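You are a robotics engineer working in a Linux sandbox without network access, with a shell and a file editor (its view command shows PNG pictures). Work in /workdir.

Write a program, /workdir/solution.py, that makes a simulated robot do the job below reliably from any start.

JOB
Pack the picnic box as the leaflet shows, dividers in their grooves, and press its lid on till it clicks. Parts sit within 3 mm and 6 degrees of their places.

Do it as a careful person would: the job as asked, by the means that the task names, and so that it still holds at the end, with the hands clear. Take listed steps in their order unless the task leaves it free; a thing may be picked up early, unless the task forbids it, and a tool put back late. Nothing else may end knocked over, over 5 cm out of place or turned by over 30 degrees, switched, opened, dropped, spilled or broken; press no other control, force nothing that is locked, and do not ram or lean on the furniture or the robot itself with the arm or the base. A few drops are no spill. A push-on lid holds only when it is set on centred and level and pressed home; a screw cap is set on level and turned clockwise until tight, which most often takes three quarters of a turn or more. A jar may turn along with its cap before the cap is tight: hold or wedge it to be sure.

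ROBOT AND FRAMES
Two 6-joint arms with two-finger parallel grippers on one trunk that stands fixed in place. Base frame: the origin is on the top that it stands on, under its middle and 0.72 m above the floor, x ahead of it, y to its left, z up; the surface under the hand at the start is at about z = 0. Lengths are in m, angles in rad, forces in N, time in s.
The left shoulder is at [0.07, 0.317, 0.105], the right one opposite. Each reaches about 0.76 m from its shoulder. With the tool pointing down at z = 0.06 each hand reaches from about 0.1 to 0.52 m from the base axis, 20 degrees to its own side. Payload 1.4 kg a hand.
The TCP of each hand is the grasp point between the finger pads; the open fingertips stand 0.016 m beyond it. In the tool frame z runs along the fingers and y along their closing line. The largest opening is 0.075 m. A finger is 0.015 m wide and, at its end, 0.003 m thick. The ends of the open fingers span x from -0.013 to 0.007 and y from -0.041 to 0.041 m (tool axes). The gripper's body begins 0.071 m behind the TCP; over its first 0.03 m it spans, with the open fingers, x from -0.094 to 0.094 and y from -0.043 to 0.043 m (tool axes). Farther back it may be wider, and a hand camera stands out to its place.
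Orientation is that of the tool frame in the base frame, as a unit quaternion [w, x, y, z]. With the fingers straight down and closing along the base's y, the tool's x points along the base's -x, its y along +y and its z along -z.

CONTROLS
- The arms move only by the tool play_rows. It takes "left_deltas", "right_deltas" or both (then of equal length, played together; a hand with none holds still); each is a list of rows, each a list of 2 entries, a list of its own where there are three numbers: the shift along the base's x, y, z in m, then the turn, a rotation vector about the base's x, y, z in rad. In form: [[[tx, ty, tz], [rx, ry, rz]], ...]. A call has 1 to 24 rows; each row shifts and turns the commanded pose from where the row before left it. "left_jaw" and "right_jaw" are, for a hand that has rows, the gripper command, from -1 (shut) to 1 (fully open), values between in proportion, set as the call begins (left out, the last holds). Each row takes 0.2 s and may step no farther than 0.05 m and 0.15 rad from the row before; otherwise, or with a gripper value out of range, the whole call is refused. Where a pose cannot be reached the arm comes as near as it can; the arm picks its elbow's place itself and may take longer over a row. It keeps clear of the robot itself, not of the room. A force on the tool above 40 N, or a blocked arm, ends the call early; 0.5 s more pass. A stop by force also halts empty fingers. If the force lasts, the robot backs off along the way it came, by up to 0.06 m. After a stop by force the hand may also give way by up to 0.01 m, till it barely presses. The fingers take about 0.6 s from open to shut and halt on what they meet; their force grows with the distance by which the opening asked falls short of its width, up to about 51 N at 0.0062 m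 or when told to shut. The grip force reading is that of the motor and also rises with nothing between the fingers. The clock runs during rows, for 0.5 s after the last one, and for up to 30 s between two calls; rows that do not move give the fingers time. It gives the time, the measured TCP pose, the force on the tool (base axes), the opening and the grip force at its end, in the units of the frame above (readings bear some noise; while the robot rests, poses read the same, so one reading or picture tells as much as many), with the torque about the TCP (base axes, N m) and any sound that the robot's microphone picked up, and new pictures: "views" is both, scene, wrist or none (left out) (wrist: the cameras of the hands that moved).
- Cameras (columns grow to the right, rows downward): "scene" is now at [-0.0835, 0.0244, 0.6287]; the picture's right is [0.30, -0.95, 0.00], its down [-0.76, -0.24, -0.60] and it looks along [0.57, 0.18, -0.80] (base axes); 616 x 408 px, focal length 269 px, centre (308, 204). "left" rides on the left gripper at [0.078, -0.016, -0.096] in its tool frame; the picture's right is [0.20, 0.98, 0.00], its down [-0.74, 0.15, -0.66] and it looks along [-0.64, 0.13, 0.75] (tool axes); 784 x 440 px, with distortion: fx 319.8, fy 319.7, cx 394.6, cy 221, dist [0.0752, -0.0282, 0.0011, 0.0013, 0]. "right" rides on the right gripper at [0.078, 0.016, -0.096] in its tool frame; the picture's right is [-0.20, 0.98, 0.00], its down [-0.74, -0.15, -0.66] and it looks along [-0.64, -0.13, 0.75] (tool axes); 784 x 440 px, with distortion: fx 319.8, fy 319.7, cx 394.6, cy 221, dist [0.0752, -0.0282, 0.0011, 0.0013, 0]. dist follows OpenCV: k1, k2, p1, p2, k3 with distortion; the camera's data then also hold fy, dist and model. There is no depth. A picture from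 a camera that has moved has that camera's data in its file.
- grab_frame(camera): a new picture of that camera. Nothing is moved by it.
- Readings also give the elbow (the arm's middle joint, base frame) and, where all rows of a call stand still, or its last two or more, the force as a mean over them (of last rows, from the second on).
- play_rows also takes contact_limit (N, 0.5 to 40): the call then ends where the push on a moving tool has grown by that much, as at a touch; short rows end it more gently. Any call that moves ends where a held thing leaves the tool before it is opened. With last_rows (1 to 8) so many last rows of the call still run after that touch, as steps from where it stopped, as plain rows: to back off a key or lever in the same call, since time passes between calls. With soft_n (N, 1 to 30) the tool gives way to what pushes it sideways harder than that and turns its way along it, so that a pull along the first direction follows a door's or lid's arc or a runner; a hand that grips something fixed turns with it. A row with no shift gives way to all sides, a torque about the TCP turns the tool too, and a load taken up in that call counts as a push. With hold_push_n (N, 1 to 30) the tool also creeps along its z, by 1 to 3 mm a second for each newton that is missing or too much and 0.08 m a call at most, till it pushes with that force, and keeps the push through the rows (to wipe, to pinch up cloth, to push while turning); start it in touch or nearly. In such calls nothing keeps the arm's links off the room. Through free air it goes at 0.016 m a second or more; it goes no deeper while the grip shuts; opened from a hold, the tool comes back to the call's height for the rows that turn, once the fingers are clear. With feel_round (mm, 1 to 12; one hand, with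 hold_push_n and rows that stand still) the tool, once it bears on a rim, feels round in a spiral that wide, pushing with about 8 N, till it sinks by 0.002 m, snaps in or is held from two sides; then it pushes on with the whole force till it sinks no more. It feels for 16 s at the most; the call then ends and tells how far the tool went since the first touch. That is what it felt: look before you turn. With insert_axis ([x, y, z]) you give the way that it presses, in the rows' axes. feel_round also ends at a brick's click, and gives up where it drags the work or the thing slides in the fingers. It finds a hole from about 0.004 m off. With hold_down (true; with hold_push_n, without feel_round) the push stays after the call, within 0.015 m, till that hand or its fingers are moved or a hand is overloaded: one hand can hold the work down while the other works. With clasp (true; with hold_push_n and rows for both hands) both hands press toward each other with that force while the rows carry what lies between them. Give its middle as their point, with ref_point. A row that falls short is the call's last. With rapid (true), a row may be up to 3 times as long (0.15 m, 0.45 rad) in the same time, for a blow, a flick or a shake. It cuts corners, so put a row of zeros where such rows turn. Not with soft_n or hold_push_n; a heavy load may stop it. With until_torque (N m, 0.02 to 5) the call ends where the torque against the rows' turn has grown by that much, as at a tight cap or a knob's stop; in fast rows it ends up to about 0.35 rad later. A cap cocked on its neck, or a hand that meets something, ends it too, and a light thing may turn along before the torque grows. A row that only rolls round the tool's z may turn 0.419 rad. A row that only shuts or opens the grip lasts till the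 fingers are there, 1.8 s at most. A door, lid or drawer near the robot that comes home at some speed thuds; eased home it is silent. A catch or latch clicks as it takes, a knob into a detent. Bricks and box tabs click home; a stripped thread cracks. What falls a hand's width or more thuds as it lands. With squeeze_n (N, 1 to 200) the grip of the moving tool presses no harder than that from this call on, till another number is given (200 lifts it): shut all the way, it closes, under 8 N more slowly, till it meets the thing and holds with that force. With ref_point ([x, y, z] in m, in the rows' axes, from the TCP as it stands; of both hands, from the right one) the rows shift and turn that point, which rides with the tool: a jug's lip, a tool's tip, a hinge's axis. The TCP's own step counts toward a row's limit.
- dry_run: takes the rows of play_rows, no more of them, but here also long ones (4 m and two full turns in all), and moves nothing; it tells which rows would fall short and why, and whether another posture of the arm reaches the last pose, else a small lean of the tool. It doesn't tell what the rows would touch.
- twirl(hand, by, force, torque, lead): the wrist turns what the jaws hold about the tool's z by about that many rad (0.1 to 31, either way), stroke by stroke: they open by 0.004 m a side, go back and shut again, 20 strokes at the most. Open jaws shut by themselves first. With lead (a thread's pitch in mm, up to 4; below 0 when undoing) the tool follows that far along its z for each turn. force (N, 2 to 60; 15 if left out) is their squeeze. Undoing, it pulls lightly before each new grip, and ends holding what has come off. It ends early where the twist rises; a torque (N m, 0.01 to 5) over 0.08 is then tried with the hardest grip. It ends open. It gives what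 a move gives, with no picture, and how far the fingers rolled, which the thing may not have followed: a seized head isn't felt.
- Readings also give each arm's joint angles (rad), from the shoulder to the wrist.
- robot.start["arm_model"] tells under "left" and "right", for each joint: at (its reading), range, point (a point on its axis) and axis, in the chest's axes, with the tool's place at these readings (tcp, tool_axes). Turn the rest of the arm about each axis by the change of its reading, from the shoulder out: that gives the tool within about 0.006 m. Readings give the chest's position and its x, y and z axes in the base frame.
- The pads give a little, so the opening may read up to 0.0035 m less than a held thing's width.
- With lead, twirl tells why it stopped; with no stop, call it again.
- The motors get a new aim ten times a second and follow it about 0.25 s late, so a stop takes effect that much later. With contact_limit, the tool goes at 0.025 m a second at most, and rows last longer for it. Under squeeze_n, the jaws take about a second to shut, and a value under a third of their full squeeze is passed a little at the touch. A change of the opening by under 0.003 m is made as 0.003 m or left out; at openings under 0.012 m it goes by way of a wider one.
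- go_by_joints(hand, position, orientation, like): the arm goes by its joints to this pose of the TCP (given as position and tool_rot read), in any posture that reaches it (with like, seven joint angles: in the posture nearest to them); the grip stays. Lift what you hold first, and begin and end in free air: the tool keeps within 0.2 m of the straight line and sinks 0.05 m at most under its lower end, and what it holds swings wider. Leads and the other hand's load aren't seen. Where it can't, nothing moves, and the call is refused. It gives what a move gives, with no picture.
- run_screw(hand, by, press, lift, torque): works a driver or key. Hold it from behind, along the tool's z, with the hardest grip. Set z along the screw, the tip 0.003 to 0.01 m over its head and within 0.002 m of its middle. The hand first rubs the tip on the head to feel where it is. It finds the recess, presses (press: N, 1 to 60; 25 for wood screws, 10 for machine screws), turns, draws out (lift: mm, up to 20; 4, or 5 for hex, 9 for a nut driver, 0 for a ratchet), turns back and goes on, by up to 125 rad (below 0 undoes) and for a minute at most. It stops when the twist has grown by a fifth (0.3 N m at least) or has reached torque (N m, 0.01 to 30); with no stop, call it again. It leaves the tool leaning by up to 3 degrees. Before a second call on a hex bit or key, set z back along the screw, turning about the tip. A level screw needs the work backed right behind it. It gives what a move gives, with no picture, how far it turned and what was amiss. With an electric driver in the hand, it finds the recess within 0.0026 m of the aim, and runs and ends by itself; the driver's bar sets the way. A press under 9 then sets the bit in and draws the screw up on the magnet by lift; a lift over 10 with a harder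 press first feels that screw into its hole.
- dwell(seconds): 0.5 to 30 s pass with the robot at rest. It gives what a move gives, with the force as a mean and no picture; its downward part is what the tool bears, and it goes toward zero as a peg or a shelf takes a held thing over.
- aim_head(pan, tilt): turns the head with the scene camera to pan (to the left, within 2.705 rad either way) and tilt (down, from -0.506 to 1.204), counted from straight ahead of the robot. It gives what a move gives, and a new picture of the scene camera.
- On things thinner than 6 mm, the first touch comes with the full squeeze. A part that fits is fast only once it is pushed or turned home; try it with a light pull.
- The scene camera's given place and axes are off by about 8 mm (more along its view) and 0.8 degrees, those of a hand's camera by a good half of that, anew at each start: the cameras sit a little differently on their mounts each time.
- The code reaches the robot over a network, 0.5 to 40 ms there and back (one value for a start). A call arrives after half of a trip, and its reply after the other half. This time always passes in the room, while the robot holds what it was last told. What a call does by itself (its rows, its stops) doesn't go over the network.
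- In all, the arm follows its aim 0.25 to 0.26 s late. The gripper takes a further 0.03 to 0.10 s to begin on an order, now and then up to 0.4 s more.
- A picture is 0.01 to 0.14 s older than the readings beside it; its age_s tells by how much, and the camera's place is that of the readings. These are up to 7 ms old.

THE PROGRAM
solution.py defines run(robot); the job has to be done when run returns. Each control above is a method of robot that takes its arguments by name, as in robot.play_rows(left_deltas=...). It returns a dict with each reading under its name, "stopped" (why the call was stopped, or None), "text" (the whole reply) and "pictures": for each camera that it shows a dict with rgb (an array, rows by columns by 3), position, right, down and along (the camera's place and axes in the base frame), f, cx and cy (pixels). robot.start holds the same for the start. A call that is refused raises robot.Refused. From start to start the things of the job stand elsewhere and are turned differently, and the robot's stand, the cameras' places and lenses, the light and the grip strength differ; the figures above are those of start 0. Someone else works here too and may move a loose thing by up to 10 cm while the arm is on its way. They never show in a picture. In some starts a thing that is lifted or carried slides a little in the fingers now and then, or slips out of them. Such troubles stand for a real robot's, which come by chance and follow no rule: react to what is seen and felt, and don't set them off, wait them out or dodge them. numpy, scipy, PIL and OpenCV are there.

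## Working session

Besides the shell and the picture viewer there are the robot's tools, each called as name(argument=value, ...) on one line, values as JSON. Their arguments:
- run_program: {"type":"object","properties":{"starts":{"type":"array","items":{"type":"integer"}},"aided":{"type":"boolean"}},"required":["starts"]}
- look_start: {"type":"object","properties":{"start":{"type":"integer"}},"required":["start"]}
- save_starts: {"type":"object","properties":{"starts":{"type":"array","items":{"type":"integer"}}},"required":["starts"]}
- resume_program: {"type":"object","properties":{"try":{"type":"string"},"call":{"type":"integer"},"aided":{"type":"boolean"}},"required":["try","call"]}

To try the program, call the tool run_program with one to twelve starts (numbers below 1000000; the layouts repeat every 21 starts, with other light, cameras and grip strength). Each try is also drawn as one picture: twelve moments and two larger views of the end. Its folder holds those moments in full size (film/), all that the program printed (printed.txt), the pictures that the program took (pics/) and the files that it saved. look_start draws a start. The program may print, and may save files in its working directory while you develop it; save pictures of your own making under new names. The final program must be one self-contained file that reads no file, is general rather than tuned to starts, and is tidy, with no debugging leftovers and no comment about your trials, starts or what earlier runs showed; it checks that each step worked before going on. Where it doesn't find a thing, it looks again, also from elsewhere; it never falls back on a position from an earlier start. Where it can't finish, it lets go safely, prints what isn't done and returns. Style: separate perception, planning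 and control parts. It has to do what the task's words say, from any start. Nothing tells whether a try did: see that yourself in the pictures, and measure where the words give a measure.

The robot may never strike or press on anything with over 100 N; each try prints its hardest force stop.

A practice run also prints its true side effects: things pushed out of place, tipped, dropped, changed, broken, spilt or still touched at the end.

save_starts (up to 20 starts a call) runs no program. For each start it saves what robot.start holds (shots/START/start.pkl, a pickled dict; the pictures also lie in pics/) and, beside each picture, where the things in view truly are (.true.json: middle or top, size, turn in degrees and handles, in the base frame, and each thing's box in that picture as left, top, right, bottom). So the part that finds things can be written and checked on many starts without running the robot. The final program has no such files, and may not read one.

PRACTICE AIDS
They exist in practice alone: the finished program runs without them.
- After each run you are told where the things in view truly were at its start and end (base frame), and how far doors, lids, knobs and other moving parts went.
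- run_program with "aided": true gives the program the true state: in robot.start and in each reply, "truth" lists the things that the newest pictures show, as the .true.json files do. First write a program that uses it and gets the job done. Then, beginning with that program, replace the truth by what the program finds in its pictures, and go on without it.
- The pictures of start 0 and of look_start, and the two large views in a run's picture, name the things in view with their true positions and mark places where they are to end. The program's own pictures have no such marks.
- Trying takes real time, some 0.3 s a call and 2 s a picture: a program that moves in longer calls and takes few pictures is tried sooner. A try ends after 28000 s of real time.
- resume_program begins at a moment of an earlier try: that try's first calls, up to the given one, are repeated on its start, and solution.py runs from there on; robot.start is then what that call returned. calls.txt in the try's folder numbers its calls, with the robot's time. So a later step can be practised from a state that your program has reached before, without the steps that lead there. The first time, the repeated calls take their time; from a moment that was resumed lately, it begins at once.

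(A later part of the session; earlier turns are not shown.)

```bash
cd /workdir; wc -l src/*; cat src/a_geom.py src/b_parts.py
```

```text
   91 src/a_geom.py
  240 src/b_parts.py
  252 src/c_image.py
  557 src/d_scene.py
  332 src/e_plan.py
  443 src/f_control.py
 1915 total
"""Pack the picnic box as its leaflet shows and press the lid on.

The file has five parts: geometry, the catalogue of parts, perception, planning and control.
Poses are 4 x 4 matrices, twists are (shift, turn), and lengths are in metres.
"""
import contextlib
import copy
import itertools
from collections import Counter
from dataclasses import dataclass

import cv2
import numpy as np
from scipy.spatial import ConvexHull
from scipy.spatial.transform import Rotation

MM = 1e-3
DEG = np.pi / 180
PRINT = False  #DEV
log = checkpoint = lambda *a: None  #DEV


# ======================================================================================
# Geometry
# ======================================================================================

def norm(v):
    return np.sqrt((v * v).sum(-1))


def frame(rotation=np.eye(3), position=(0, 0, 0)):
    pose = np.eye(4)
    pose[:3, :3], pose[:3, 3] = rotation, position
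    return pose


def shift(x=0.0, y=0.0, z=0.0):
    return frame(position=(x, y, z))


def turn(axis, angle):
    """Turn about the axis 0, 1 or 2; an array of angles gives an array of poses."""
    i, j = (axis + 1) % 3, (axis + 2) % 3
    pose = np.tile(np.eye(4), np.shape(angle) + (1, 1))
    pose[..., i, i] = pose[..., j, j] = np.cos(angle)
    pose[..., j, i], pose[..., i, j] = np.sin(angle), -np.sin(angle)
    return pose


def inverse(pose):
    return np.linalg.inv(pose)


def carry(pose, points):
    return points @ np.swapaxes(pose[..., :3, :3], -1, -2) + pose[..., None, :3, 3]


def rotvec(rotation):
    return Rotation.from_matrix(rotation).as_rotvec()


def twisted(twist):
    return frame(cv2.Rodrigues(np.array(twist[3:], float))[0], twist[:3])


def twist_of(pose):
    return np.r_[pose[:3, 3], rotvec(pose[:3, :3])]


def step_between(start, end):
    """Shift and turn, in the outer axes, that lead from one pose to the other."""
    return np.r_[end[:3, 3] - start[:3, 3], rotvec(end[:3, :3] @ start[:3, :3].T)]


def stepped(pose, step):
    return frame(twisted(step)[:3, :3] @ pose[:3, :3], pose[:3, 3] + step[:3])


def adjoint(pose):
    rotation = pose[:3, :3]
    out = np.zeros((6, 6))
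    out[:3, :3] = out[3:, 3:] = rotation
    out[:3, 3:] = np.cross(pose[:3, 3], rotation.T).T
    return out


def spread(shifts, turns):
    """Standard deviations of a twist, given in millimetres and degrees."""
    return np.r_[np.ones(3) * shifts * MM, np.ones(3) * turns * DEG]


# ======================================================================================
# Catalogue: the robot's build, the parts, and the plan on the leaflet
# ======================================================================================

class Solid:
    """A convex piece, stacked from rounded rectangles (z, half x, half y, corner[, x, y]) in mm.

    With a wall it is hollow and open at the top. Its faces across y mirror their background, and so
    show no outline, when they are seen at a sine below its gloss.
    """

    def __init__(self, paint, layers, wall=0.0, at=(0, 0), capped=False, gloss=0.0):
        self.paint, self.wall, self.capped, self.gloss = paint, wall * MM, capped, gloss
        self.layers = np.array([(*row, *at)[:6] for row in layers], float) * MM
        angle = np.concatenate([np.linspace(k, k + 1, 9) for k in range(4)]) * np.pi / 2
        side = np.repeat([(1, 1), (-1, 1), (-1, -1), (1, -1)], 9, axis=0)
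        ring = np.c_[np.cos(angle), np.sin(angle)]
        points = np.vstack([np.c_[side * (hx - r, hy - r) + ring * r + (x, y), np.full(36, z)]
                            for z, hx, hy, r, x, y in self.layers])
        hull = ConvexHull(points)
        self.points = points[hull.vertices]
        self.planes = np.unique(hull.equations.round(6), axis=0)
        self.low, self.high = points.min(0), points.max(0)
        self.centre, self.radius = (self.low + self.high) / 2, norm(self.high - self.low) / 2
        face, corner = np.nonzero(hull.neighbors > np.arange(len(hull.neighbors))[:, None])
        edges = points[hull.simplices[face[:, None], (corner[:, None] + (1, 2)) % 3]]
        sides = hull.equations[np.c_[face, hull.neighbors[face, corner]], :3]
        twist = (np.cross(sides[:, 0], sides[:, 1]) * (edges[:, 1] - edges[:, 0])).sum(1)
        sides[twist < 0] = sides[twist < 0, ::-1]
        self.edges, self.sides = edges[abs(twist) > 1e-8], sides[abs(twist) > 1e-8]
        z, hx, hy, r = layers[-1][:4]
        inset = wall - max(self.high[0] / MM - hx, 0)
        self.mouth = Solid(paint, [(z - k, hx - inset, hy - inset, r - inset) for k in (0.5, 0.4)]) if wall else None

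    def squashed(self, axis, factor):
        """A copy for the eye, scaled along an axis through the origin."""
        scale, other = np.eye(3) + (factor - 1) * np.outer(axis, axis), copy.copy(self)
        other.points, other.edges = self.points @ scale, self.edges @ scale
        other.sides = self.sides @ np.linalg.inv(scale)
        other.planes = np.c_[self.planes[:, :3] @ np.linalg.inv(scale), self.planes[:, 3]]
        other.mouth = self.mouth and self.mouth.squashed(axis, factor)
        return other

    def distance(self, points):
        """Signed distance of points from the surface."""
        z = points[..., 2]
        hx, hy, r, x, y = (np.interp(z, self.layers[:, 0], c) for c in self.layers.T[1:])
        side = _corner_distance(abs(points[..., 0] - x) - hx + r, abs(points[..., 1] - y) - hy + r) - r
        if self.wall:
            side = abs(side + self.wall / 2) - self.wall / 2
        return _corner_distance(side, np.maximum(z - self.high[2], self.low[2] - z))

    def blocks(self, eye, points, margin):
        """Which sight lines from the eye to the points pass through this piece."""
        room = margin - self.planes[:, :3] @ eye - self.planes[:, 3]
        rate = (points - eye) @ self.planes[:, :3].T
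        with np.errstate(divide="ignore", invalid="ignore"):
            reach = room / rate
        enter = np.where(rate < 0, reach, 0).max(1)
        hit = enter < np.where(rate > 0, reach, 1).min(1).clip(max=1)
        if self.wall:
            entry = eye + (points - eye) * enter[:, None]
            hit &= self.distance(entry) < 2 * margin + 0.5 * MM
        return hit


def _corner_distance(a, b):
    return np.hypot(a.clip(0), b.clip(0)) + np.maximum(a, b).clip(max=0)


def block(paint, hx, hy, low, high, corner=0.0, edge=0.0, **more):
    """A box or cylinder whose top and bottom edges are rounded by edge."""
    arc = [(edge * (1 - np.cos(a)), edge * (1 - np.sin(a))) for a in np.linspace(0, np.pi / 2, 4 if edge else 1)]
    rows = [(low + up, cut) for up, cut in arc] + [(high - up, cut) for up, cut in arc[::-1]]
    return Solid(paint, [(z, hx - cut, hy - cut, max(corner - cut, 0)) for z, cut in rows], **more)


def lathe(paint, profile, **more):
    return Solid(paint, [(z, r, r, r) for z, r in profile], **more)


@dataclass(eq=False)
class Kind:
    """A sort of thing. Its origin is the middle of its foot; a flat one is held across its y axis."""
    name: str
    solids: list
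    is_round: bool = False
    topples: tuple = ()     # angles about its y axis at which it can also rest
    bites: tuple = ()       # heights in mm at which the pads may take it, the best first
    squeeze: float = 3.2    # grip force in N
    drop: float = 0.5 * MM  # how far above its place it is let go

    def __post_init__(self):
        self.points = np.vstack([s.points for s in self.solids])
        self.half = self.points.max(0)[:2]
        self.height = self.points[:, 2].max()
        self.middle = np.array([0, 0, self.height / 2])
        self.radius = norm(self.points - self.middle).max()
        self.small = self.radius < 35 * MM


def divider(name, paint, half):
    layers = [(0, half, 1.4, 0), (21.2, half, 1.4, 0), (34, half - 11.9, 1.4, 0)]
    return Kind(name, [Solid(paint, layers, gloss=0.4)], bites=(22, 26), squeeze=40)


def cup(name, paint):
    flutes, floor = lathe("clear", [(0, 17), (23, 22.4)], wall=1.5), lathe("floor", [(0.5, 16), (1.5, 16)])
    return Kind(name, [lathe(paint, [(0, 18), (22.7, 23.3)], wall=1.5), flutes, floor], True, bites=(14, 18))


def cake(name, paint):
    profile = [(0, 12.5), (1, 13.4), (5, 14.3), (12, 14.9), (20, 14.6), (25, 14), (28, 12.6), (30, 10.2), (31, 4)]
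    return Kind(name, [lathe(paint, profile)], True, (90,), (17, 22, 24, 25.5), drop=2.5 * MM)


def lid_rim():
    """Four bars, each the hull of the skirt that goes over the box and the flange that rests on it."""
    section = [(0, 0, 1.5), (6, 0, 5.6), (8.2, 0, 5.6), (9, 1.2, 5.6)]
    bars = []
    for side in (-1, 1):
        bars.append(Solid("rim", [(z, 96.7, (b - a) / 2, 0, 0, side * (72.7 - (a + b) / 2)) for z, a, b in section]))
        bars.append(Solid("rim", [(z, (b - a) / 2, 70.9, 0, side * (98.9 - (a + b) / 2), 0) for z, a, b in section]))
    return bars


# Pieces painted "plain" or "floor" hide what lies behind them but are not fitted; "clear" ones are only obstacles.
MAT = Kind("mat", [block("mat", 400, 150, 0, 6)])
LEAFLET = Kind("leaflet", [block("paper", 209, 1, 0, 297)])
RACK = Kind("rack", [block("plain", 102, 42, 0, 12)])
CLOTH = Kind("cloth", [block("clear", 65, 65, 0, 45, 65, 20)], True)
RIBS = [(89.6, 19, 2.4, 4.5), (-89.6, 19, 2.4, 4.5), (16, 12.2, 4.5, 2.8), (16, -63.5, 4.5, 2.5)]
BOX = Kind("box", [block("yellow", 95, 69, 0, 26, 5, 1, wall=3), block("floor", 91, 65, 1, 4)]
           + [block("clear", hx, hy, 3, 25, at=(x, y)) for x, y, hx, hy in RIBS])
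LID = Kind("lid", [block("yellow", 25, 8, 30.8, 49, 3.2, 3.2), *lid_rim(), block("clear", 96, 70, 9, 31)],
           bites=(40, 43), squeeze=45)
LONG_DIVIDER, SHORT_DIVIDER = divider("long divider", "green", 91.5), divider("short divider", "orange", 41)
ROLL = Kind("roll", [block("dark", 17.9, 17.9, 0, 30, 17.9, 0.4, capped=True), lathe("rice", [(29.9, 16.9), (30, 16.9)])],
            True, (90,), (17, 21, 23, 25))
BLUE_CUP, RED_CUP = cup("blue cup", "blue"), cup("red cup", "red")
PINK_CAKE, GREEN_CAKE = cake("pink cake", "pink"), cake("green cake", "lime")
OMELETTE = Kind("omelette", [block("yellow", 9.55, 21.1, 0, 29, 5, 4.8)], False, (90,), (16, 20, 23))
BOTTLE = Kind("bottle", [lathe("dark", [(0, 9.2), (1.1, 10.3), (26, 10.3), (28, 8)]),
                         lathe("red", [(28, 6.9), (38, 6.9), (39, 6)])], True, (90,), (18, 22), 10)
TRUNK = lathe("clear", [(0, 55), (25, 55), (26, 35), (600, 35)])
FOOT = block("clear", 55, 55, 0, 140, 55)
FLOOR, CUP_FLOOR = 4 * MM, 1.5 * MM
DIVIDERS = (LONG_DIVIDER, SHORT_DIVIDER)
RACK_FLOOR = 9 * MM

# The leaflet, in its order: (part, place along and across the box in mm, turn in degrees).
PLAN = [(LONG_DIVIDER, 0, 19, 0), (SHORT_DIVIDER, 16, -24.5, 90),
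        (ROLL, -63, 43.5, 0), (ROLL, -21, 43.5, 0), (ROLL, 21, 43.5, 0), (ROLL, 63, 43.5, 0),
        (BLUE_CUP, -64, -25, 0), (RED_CUP, -13, -25, 0), (PINK_CAKE, -64, -25, 0), (GREEN_CAKE, -13, -25, 0),
        (OMELETTE, 32.3, -25, 0), (OMELETTE, 54.2, -25, 0), (BOTTLE, 79.5, -25, 0)]

# A finger's section along the tool's z, in mm: (z, back x, front x, inner y, outer y).
FINGER = np.array([(-62, -92, 7, 3.2, 24), (-47, -64, 7, 3.3, 23), (-32.4, -48, 5.7, 2.1, 16.9),
                   (-11.5, -29, 5.7, 0.7, 8), (2, -16.5, 5.7, -0.1, 5.5), (15.8, -3.2, 5.7, -0.1, 2.8)])
PALM = block("plain", 50, 46, -95, -62, at=(-45, 0))
LIMBS = {1: block("plain", 50, 50, -50, 310, 50), 2: block("plain", 50, 50, -50, 290, 50),
         3: block("plain", 60, 60, -110, 50, 60), 5: block("plain", 90, 50, -110, 0, 20, at=(-70, 0))}    # by link
OPEN = 75 * MM
BITE = np.array([-1.3, 0, 10.5]) * MM   # the spot on the pads that is brought to a part


def finger_solids(width):
    solids = []
    for side in (-1, 1):
        rows = [(z, (front - back) / 2, (outer - inner) / 2, 0, (front + back) / 2,
                 side * (outer + inner + width / MM) / 2) for z, back, front, inner, outer in FINGER]
        solids += [Solid("grey" if low[0] > -40 else "plain", (low, high)) for low, high in zip(rows, rows[1:])]
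    return solids + [PALM]


# Hue in degrees, saturation (below 0 for cool hues) and value, as (none, full, full, none) bounds.
PAINTS = {
    "mat": (None, (-0.6, -0.45, 0.2, 0.33), (0.15, 0.25, 0.85, 1.0)),
    "paper": (None, (-0.3, -0.2, 0.25, 0.38), (0.4, 0.55, 2, 3)),
    "rice": (None, (-0.3, -0.2, 0.36, 0.5), (0.3, 0.45, 2, 3)),
    "grey": (None, (-0.6, -0.4, 0.5, 1.0), (-1, 0, 0.33, 0.48)),
    "dark": (None, None, (-1, 0, 0.2, 0.32)),
    "yellow": ((31, 37, 58, 66), (0.5, 0.68, 2, 3), (0.12, 0.22, 2, 3)),
    "rim": ((25, 33, 60, 75), (0.12, 0.5, 2, 3), (0.2, 0.32, 2, 3)),
    "orange": ((12, 18, 29, 34), (0.62, 0.76, 2, 3), (0.15, 0.28, 2, 3)),
    "red": ((-20, -10, 12, 19), (0.5, 0.64, 2, 3), (0.1, 0.2, 2, 3)),
    "pink": ((-30, -15, 14, 23), (0.15, 0.25, 0.56, 0.68), (0.14, 0.28, 2, 3)),
    "lime": ((55, 63, 90, 105), (0.25, 0.38, 0.8, 0.95), (0.18, 0.3, 2, 3)),
    "green": ((58, 68, 125, 140), (0.35, 0.52, 2, 3), (0.06, 0.12, 0.65, 0.85)),
    "teal": ((140, 150, 180, 190), (-3, -2, -0.45, -0.3), (0.08, 0.15, 0.7, 0.9)),
    "blue": ((180, 195, 235, 250), (-3, -2, -0.28, -0.15), (0.05, 0.1, 0.55, 0.7)),
}
SHADES = {"rice": 1, "dark": -1, "grey": -1, "blue": -1}    # paints that are lighter or darker than what lies round them
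MAT_COLOUR = np.array([150.0, 160.0, 160.0])
HANDS = ("left", "right")
DOWN = frame(np.diag([-1.0, 1.0, -1.0]))


class Linkage:
    """The kinematics of one arm; all methods also take stacks of poses or joint angles."""

    AXES = (2, 1, 1, 1, 0, 2)
    LOW = np.array([-2.5, -1.535, 0.45, -1.535, -1.535, -2.059])
    HIGH = np.array([2.5, 2.059, 3.054, 1.535, 1.535, 2.059])
    SHOULDER, UPPER, FORE, BEND, WRIST = (0.02, 0, 0.105), 0.264, 0.2522, 0.24, 0.074
    TOOL = DOWN @ shift(0.0446, 0, 0.166)

    def __init__(self, model):
        self.base = np.r_[model["point"][0][:2], 0.0]

    def links(self, joints):
        angles = np.moveaxis(joints - (0, 0, self.BEND, np.pi - self.BEND, 0, 0), -1, 0)
        offsets = (self.base, self.SHOULDER, (0, 0, self.UPPER), (0, 0, self.FORE), (0, 0, -self.WRIST), (0, 0, 0))
        moves = [shift(*offset) @ turn(axis, angle) for offset, axis, angle in zip(offsets, self.AXES, angles)]
        return list(itertools.accumulate(moves, np.matmul))

    def tool(self, joints):
        return self.links(joints)[-1] @ self.TOOL

    def joints(self, pose):
        wrist = pose @ inverse(self.TOOL)
        x, y, z = np.moveaxis(wrist[..., :3, 3] - self.base, -1, 0)
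        swing = np.arctan2(y, x)
        rest = turn(2, -swing) @ wrist
        pitch = np.arctan2(rest[..., 0, 2], rest[..., 2, 2])
        out = np.hypot(x, y) + self.WRIST * np.sin(pitch) - self.SHOULDER[0]
        up = z + self.WRIST * np.cos(pitch) - self.SHOULDER[2]
        cosine = (out ** 2 + up ** 2 - self.UPPER ** 2 - self.FORE ** 2) / (2 * self.UPPER * self.FORE)
        bend = np.arccos(np.clip(cosine, -1, 1))
        lean = np.arctan2(out, up) - np.arctan2(self.FORE * np.sin(bend), self.UPPER + self.FORE * np.cos(bend))
        elbow = bend + self.BEND
        return np.stack([swing, lean, elbow, np.pi + pitch - lean - elbow, -np.arcsin(rest[..., 1, 2].clip(-1, 1)),
                         np.arctan2(rest[..., 1, 0], rest[..., 1, 1])], -1)

    def slack(self, pose):
        """The least distance of a joint from its limit at this pose; below 0 when out of reach."""
        joints = self.joints(pose)
        return np.minimum(joints - self.LOW, self.HIGH - joints).min(-1)
```

```bash
cd /workdir; cat src/c_image.py
```

```text
# ======================================================================================
# Perception: pictures and outlines
# ======================================================================================

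class Picture:
    """A white-balanced picture with its lens."""

    def __init__(self, data, gain):
        self.raw = data["rgb"]
        self.rgb = self.raw.astype("f4") * gain.astype("f4")
        self.focal = np.array([data["f"], data.get("fy", data["f"])])
        self.centre = np.array([data["cx"], data["cy"]])
        self.dist = np.array(data.get("dist", np.zeros(5)), float)
        self.size = np.array(self.raw.shape[1::-1])
        smooth = cv2.GaussianBlur(self.rgb, (3, 3), 0.6) / 255
        hue, saturation, value = cv2.split(cv2.cvtColor(smooth, cv2.COLOR_RGB2HSV))
        hue[hue > 300] -= 360
        saturation[hue > 140] *= -1
        self.hsv = hue, saturation, value
        self.field = 1.15 * (self.rays(np.array([(0, 0), self.size]))[:, :2] ** 2).sum(1).max()
        self._paints = {}

    def paint(self, name):
        """How well each pixel matches the paint, from 0 to 1."""
        if name not in self._paints:
            match = np.ones(self.raw.shape[:2], "f4")
            for channel, bounds in zip(self.hsv, PAINTS[name]):
                if bounds:
                    a, b, c, d = bounds
                    match *= np.minimum((channel - a) / (b - a), (d - channel) / (d - c)).clip(0, 1)
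            self._paints[name] = match
        return self._paints[name]

    def pixels(self, points):
        """Pixels of points given in the camera's frame."""
        xy = points[..., :2] / points[..., 2:].clip(1e-4)
        x, y = xy[..., 0], xy[..., 1]
        k1, k2, p1, p2, k3 = self.dist
        r2 = np.minimum(x * x + y * y, self.field)
        tangential = np.stack([2 * p1 * x * y + p2 * (r2 + 2 * x * x), p1 * (r2 + 2 * y * y) + 2 * p2 * x * y], -1)
        radial = 1 + r2 * (k1 + r2 * (k2 + r2 * k3))
        return (xy * radial[..., None] + tangential * (r2 < self.field)[..., None]) * self.focal + self.centre

    def rays(self, pixels):
        flat = ((pixels - self.centre) / self.focal).reshape(-1, 1, 2).astype(float)
        xy = cv2.undistortPoints(flat, np.eye(3), self.dist).reshape(-1, 2)
        return np.c_[xy, np.ones(len(xy))]

    def shows(self, pixels, border=4):
        return ((pixels > border) & (pixels < self.size - 1 - border)).all(-1)


def probe(image, pixels):
    pixels = pixels.astype("f4")
    return cv2.remap(image, pixels[..., 0], pixels[..., 1], cv2.INTER_LINEAR, borderMode=cv2.BORDER_REPLICATE)


def silhouette(picture, solid, pose, spacing, near=0.02):
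    """Points on a piece's outline (camera frame) and their outward normals in the picture."""
    sight = solid.edges.mean(1) + pose[:3, 3] @ pose[:3, :3]
    gloss = solid.gloss * (norm(pose[:3, 3]) < 0.35)
    seen = (solid.sides @ sight[:, :, None])[..., 0] < -gloss * norm(sight)[:, None] * abs(solid.sides[..., 1])
    ends = carry(pose, solid.edges[seen[:, 0] != seen[:, 1]])
    flipped = seen[seen[:, 0] != seen[:, 1], 1]
    ends[flipped] = ends[flipped, ::-1]
    ends = ends[ends[..., 2].max(1) > near]
    if not len(ends):
        return np.zeros((0, 3)), np.zeros((0, 2))
    way = ends[:, ::-1] - ends
    ends = ends + way * ((near - ends[..., 2:]).clip(0) / way[..., 2:].clip(1e-9))
    flat = ends[..., :2] / ends[..., 2:]
    length = norm(flat[:, 1] - flat[:, 0]) * picture.focal[0]
    spacing = np.clip(length.sum() / 40, 1, spacing)
    order = np.argsort(np.arctan2(*(flat.mean(1) - flat.mean((0, 1))).T))
    marks = np.r_[0, np.cumsum(np.maximum(length[order] / spacing, 4 * (gloss > 0)))]
    along = np.arange(0.5, marks[-1])
    i = np.searchsorted(marks, along, "right") - 1
    a, b = ends[order[i], 0], ends[order[i], 1]
    t = ((along - marks[i]) / (marks[i + 1] - marks[i]))[:, None]
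    t = t / b[:, 2:] / ((1 - t) / a[:, 2:] + t / b[:, 2:])
    points = a + (b - a) * t
    pixels = picture.pixels(points)
    tangent = picture.pixels(points + (b - a) * 1e-3) - pixels
    normals = tangent[:, ::-1] * (-1, 1) / norm(tangent)[:, None].clip(1e-12)
    keep = picture.shows(pixels)
    return points[keep], normals[keep]


def contour(picture, solid, pose, spacing):
    """A piece's outline with its normals and shades; a wall seen from outside shows the lit inner edge of its rim."""
    def facing(points):
        local = carry(inverse(pose), points)
        excess = abs(local[:, :2]) - (solid.high[:2] - solid.high[:2].min())
        out = np.sign(local[:, :2]) * (excess / solid.high[:2].min()).clip(0) ** (1 if solid.layers[0, 3] > 0.01 else 9)
        return -((out / norm(out)[:, None]) @ pose[:3, :2].T * points).sum(1) / norm(points), local[:, 2]

    points, normals = silhouette(picture, solid, pose, spacing)
    if not solid.wall or norm(pose[:3, 3]) > 0.35:
        return points, normals, np.full(len(points), SHADES.get(solid.paint, 0))
    sine, height = facing(points)
    keep = (height > 3 * MM) | (sine > 0.45)
    rim, inward = silhouette(picture, solid.mouth, pose, spacing)
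    sharp = facing(rim)[0] > 0
    return (np.vstack([points[keep], rim[sharp]]), np.vstack([normals[keep], -inward[sharp]]),
            np.repeat([SHADES.get(solid.paint, 0), 1], [keep.sum(), sharp.sum()]))


def hidden(points, others, margin):
    """Which points (camera frame) lie behind one of the (solid, pose) pairs."""
    covered = np.zeros(len(points), bool)
    if not others or not len(points):
        return covered
    poses = np.array([pose for _, pose in others])
    centres = carry(poses, np.array([solid.centre for solid, _ in others])[:, None])
    share = ((centres * points).sum(-1) / (points * points).sum(1)).clip(0, 1)
    near = norm(points * share[..., None] - centres) < np.array([[solid.radius + margin] for solid, _ in others])
    for i in np.flatnonzero(near.any(1)):
        back = inverse(poses[i])
        covered[near[i]] |= others[i][0].blocks(back[:3, 3], carry(back, points[near[i]]), margin)
    return covered


class Outline:
    """The visible outline of a thing in a picture, as points fixed to the thing."""

    def __init__(self, picture, solids, pose, others, spacing=4.0):
        self.picture = picture
        found = []
        for solid in (s for s in solids if s.paint in PAINTS):
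            points, normals, shades = contour(picture, solid, pose, spacing)
            beside = points + np.c_[normals, np.zeros(len(points))] * points[:, 2:] * 2 / picture.focal[0]
            mates = [(s, pose) for s in solids if s is not solid and s.paint != "clear"]
            alike = [(s, p) for s, p in mates if s.paint in (solid.paint, "plain")]
            alike += [(s, p) for s, p in others if solid.paint == "dark" and s.paint in ("grey", "plain")]
            keep = ~hidden(points, mates, -0.3 * MM) & ~hidden(beside * 3, alike, 0.0)
            keep &= ~hidden(points * (1 - 4 * MM / norm(points))[:, None], others, 0.8 * MM)
            if solid.capped:
                keep &= carry(inverse(pose), points)[:, 2] < solid.high[2] - 1.5 * MM
            found.append((points[keep], normals[keep], shades[keep, None], np.full(keep.sum(), solid.paint)))
        points, self.normals, self.shades, self.paints = (np.concatenate(c) for c in zip(*found))
        self.points = carry(inverse(pose), points)
        self.pixels = picture.pixels(points)

    def __len__(self):
        return len(self.points)

    def paint_at(self, pixels):
        """The match of each point's own paint at pixels shaped (points, any, 2)."""
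        match = np.zeros(pixels.shape[:2], "f4")
        for name in set(self.paints):
            rows = self.paints == name
            match[rows] = probe(self.picture.paint(name), pixels[rows])
        return match

    def contrast(self, offsets, gap):
        """How well the outline parts its paint from the rest when moved by each offset."""
        pixels, across = self.pixels[:, None] + offsets, self.normals[:, None] * gap
        return (self.paint_at(pixels - across) - self.paint_at(pixels + across)).mean(0)

    def slopes(self, pose):
        """How far each point moves outward, in pixels, per twist of the thing."""
        moves = np.concatenate([np.broadcast_to(np.eye(3)[:, None], (3, len(self), 3)),
                                np.cross(np.eye(3)[:, None], self.points)])
        moved = self.picture.pixels(carry(pose, self.points + 1e-5 * moves))
        return ((moved - self.picture.pixels(carry(pose, self.points))) * self.normals).sum(-1).T / 1e-5

    def edges(self, reach):
        """The likeliest edge within reach pixels of each point: its pixel and its strength."""
        limit = np.ceil(reach.max()) + 2
        steps = np.arange(-limit, limit + 0.1, 0.5)
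        lines = self.pixels[:, None] + self.normals[:, None] * steps[:, None]
        sideways = self.normals[:, None, ::-1] * (1, -1)
        colour = sum(probe(self.picture.rgb, lines + sideways * k) for k in (-1, 0, 1)) / 3
        match = self.paint_at(lines)
        change = colour[:, 2:] - colour[:, :-2]
        jump = norm(change)
        middle, steps = jump[:, 3:-3], steps[4:-4]
        peak = (middle >= jump[:, 2:-4]) & (middle > jump[:, 4:-2]) & self.picture.shows(lines[:, 4:-4], 2)
        light = np.log(colour.sum(-1) + 30)
        shade = (self.shades * (light[:, 2:-6] - light[:, 6:-2]) - 0.03).clip(0, 0.35)
        paint = np.maximum(match[:, :-8], match[:, 2:-6]) * (1 - np.where(self.shades, 1, 0.75) * match[:, 8:])
        strength = peak * np.maximum(paint, shade) * (middle / 14).clip(0, 1)
        best = (strength * (1 - 0.7 * (steps / reach[:, None]) ** 2).clip(0)).argmax(1)
        rows, window = np.arange(len(self)), np.arange(-3, 4)
        near = change[rows[:, None], best[:, None] + 3 + window]
        weight = (near * near[:, 3:4]).sum(-1)
        weight = (weight - 0.4 * weight[:, 3:4]).clip(0) + 1e-9
        offset = steps[best] + 0.5 * (weight * window).sum(1) / weight.sum(1)
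        return self.pixels + self.normals * offset[:, None], strength[rows, best] * (abs(steps[best]) < reach)


@dataclass
class Match:
    """A thing's pose in the camera's frame, and what the edges alone say of its twist."""
    pose: np.ndarray
    information: np.ndarray
    pull: np.ndarray
    support: float      # share of the outline that lies on an edge
    contrast: float     # share of it that parts the thing's paint from the rest
    count: int


def slide_onto(picture, solids, pose, others, reach):
    """Move a pose across the picture to where its outline fits best; gives (pose, contrast)."""
    outline = Outline(picture, solids, pose, others, spacing=8.0)
    if len(outline) < 8:
        return pose, 0.0
    offset = np.zeros(2)
    for pitch in (max(reach / 8, 1.0), max(reach / 24, 0.5)):
        span = np.arange(-reach, reach + 0.01, pitch)
        offsets = np.stack(np.meshgrid(span, span), -1).reshape(-1, 2)
        scores = outline.contrast(offset + offsets, max(1.2, 0.7 * pitch))
        best = np.argmax(scores * (1 - 0.1 * (norm(offsets) / reach) ** 2))
        offset, reach = offset + offsets[best], pitch
    middle = carry(pose, outline.points).mean(0)
    ray = picture.rays(picture.pixels(middle) + offset)[0]
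    return shift(*(ray * norm(middle) / norm(ray) - middle)) @ pose, scores[best]


def fit(picture, solids, expected, covariance, others, start=None, rounds=6):
    """Fit an outline to the edges in a picture, given a Gaussian belief about its pose."""
    pose = expected if start is None else start
    prior = np.zeros((7, 7))
    prior[:6, :6], prior[6, 6] = np.linalg.inv(covariance + 1e-12 * np.eye(6)), 1 / 0.25 ** 2
    widest, swell, match = 60.0 if start is None else 10.0, 0.0, None
    for _ in range(rounds):
        outline = Outline(picture, solids, pose, others)
        if len(outline) < 8:
            return None
        slopes = outline.slopes(pose)
        reach = (3 * np.sqrt(((slopes @ covariance) * slopes).sum(1)) + 1.5).clip(2.5, widest)
        edges, strength = outline.edges(reach)
        slopes = np.c_[slopes, np.ones(len(outline))]
        for scale in np.geomspace(reach.mean() / 2, max(reach.mean() / 8, 0.35), 5):
            miss = ((edges - picture.pixels(carry(pose, outline.points))) * outline.normals).sum(1) - swell
            weight = strength / (1 + (miss / scale) ** 2 / 2) ** 2 / (0.3 + scale) ** 2
            information, pull = slopes.T @ (slopes * weight[:, None]), slopes.T @ (weight * miss)
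            away = np.r_[twist_of(inverse(expected) @ pose), swell]
            step = np.linalg.solve(information + prior, pull - prior @ away)
            pose, swell = pose @ twisted(step[:6]), swell + step[6]
        pull += information @ away
        share = information[:6, 6] / (information[6, 6] + prior[6, 6])
        match = Match(pose, information[:6, :6] - np.outer(share, information[6, :6]), pull[:6] - share * pull[6],
                      np.mean((abs(miss) < 1.0) & (strength > 0.1)), outline.contrast(np.zeros((1, 2)), 1.5)[0],
                      len(outline))
        match.dbg = outline, edges, strength, miss, swell  #DEV
        if reach.max() <= 2.5 and abs(slopes @ step).max() < 0.15:
            break
        widest = max(2.5, min(widest, reach.max()) / 2.2)
    return match
```

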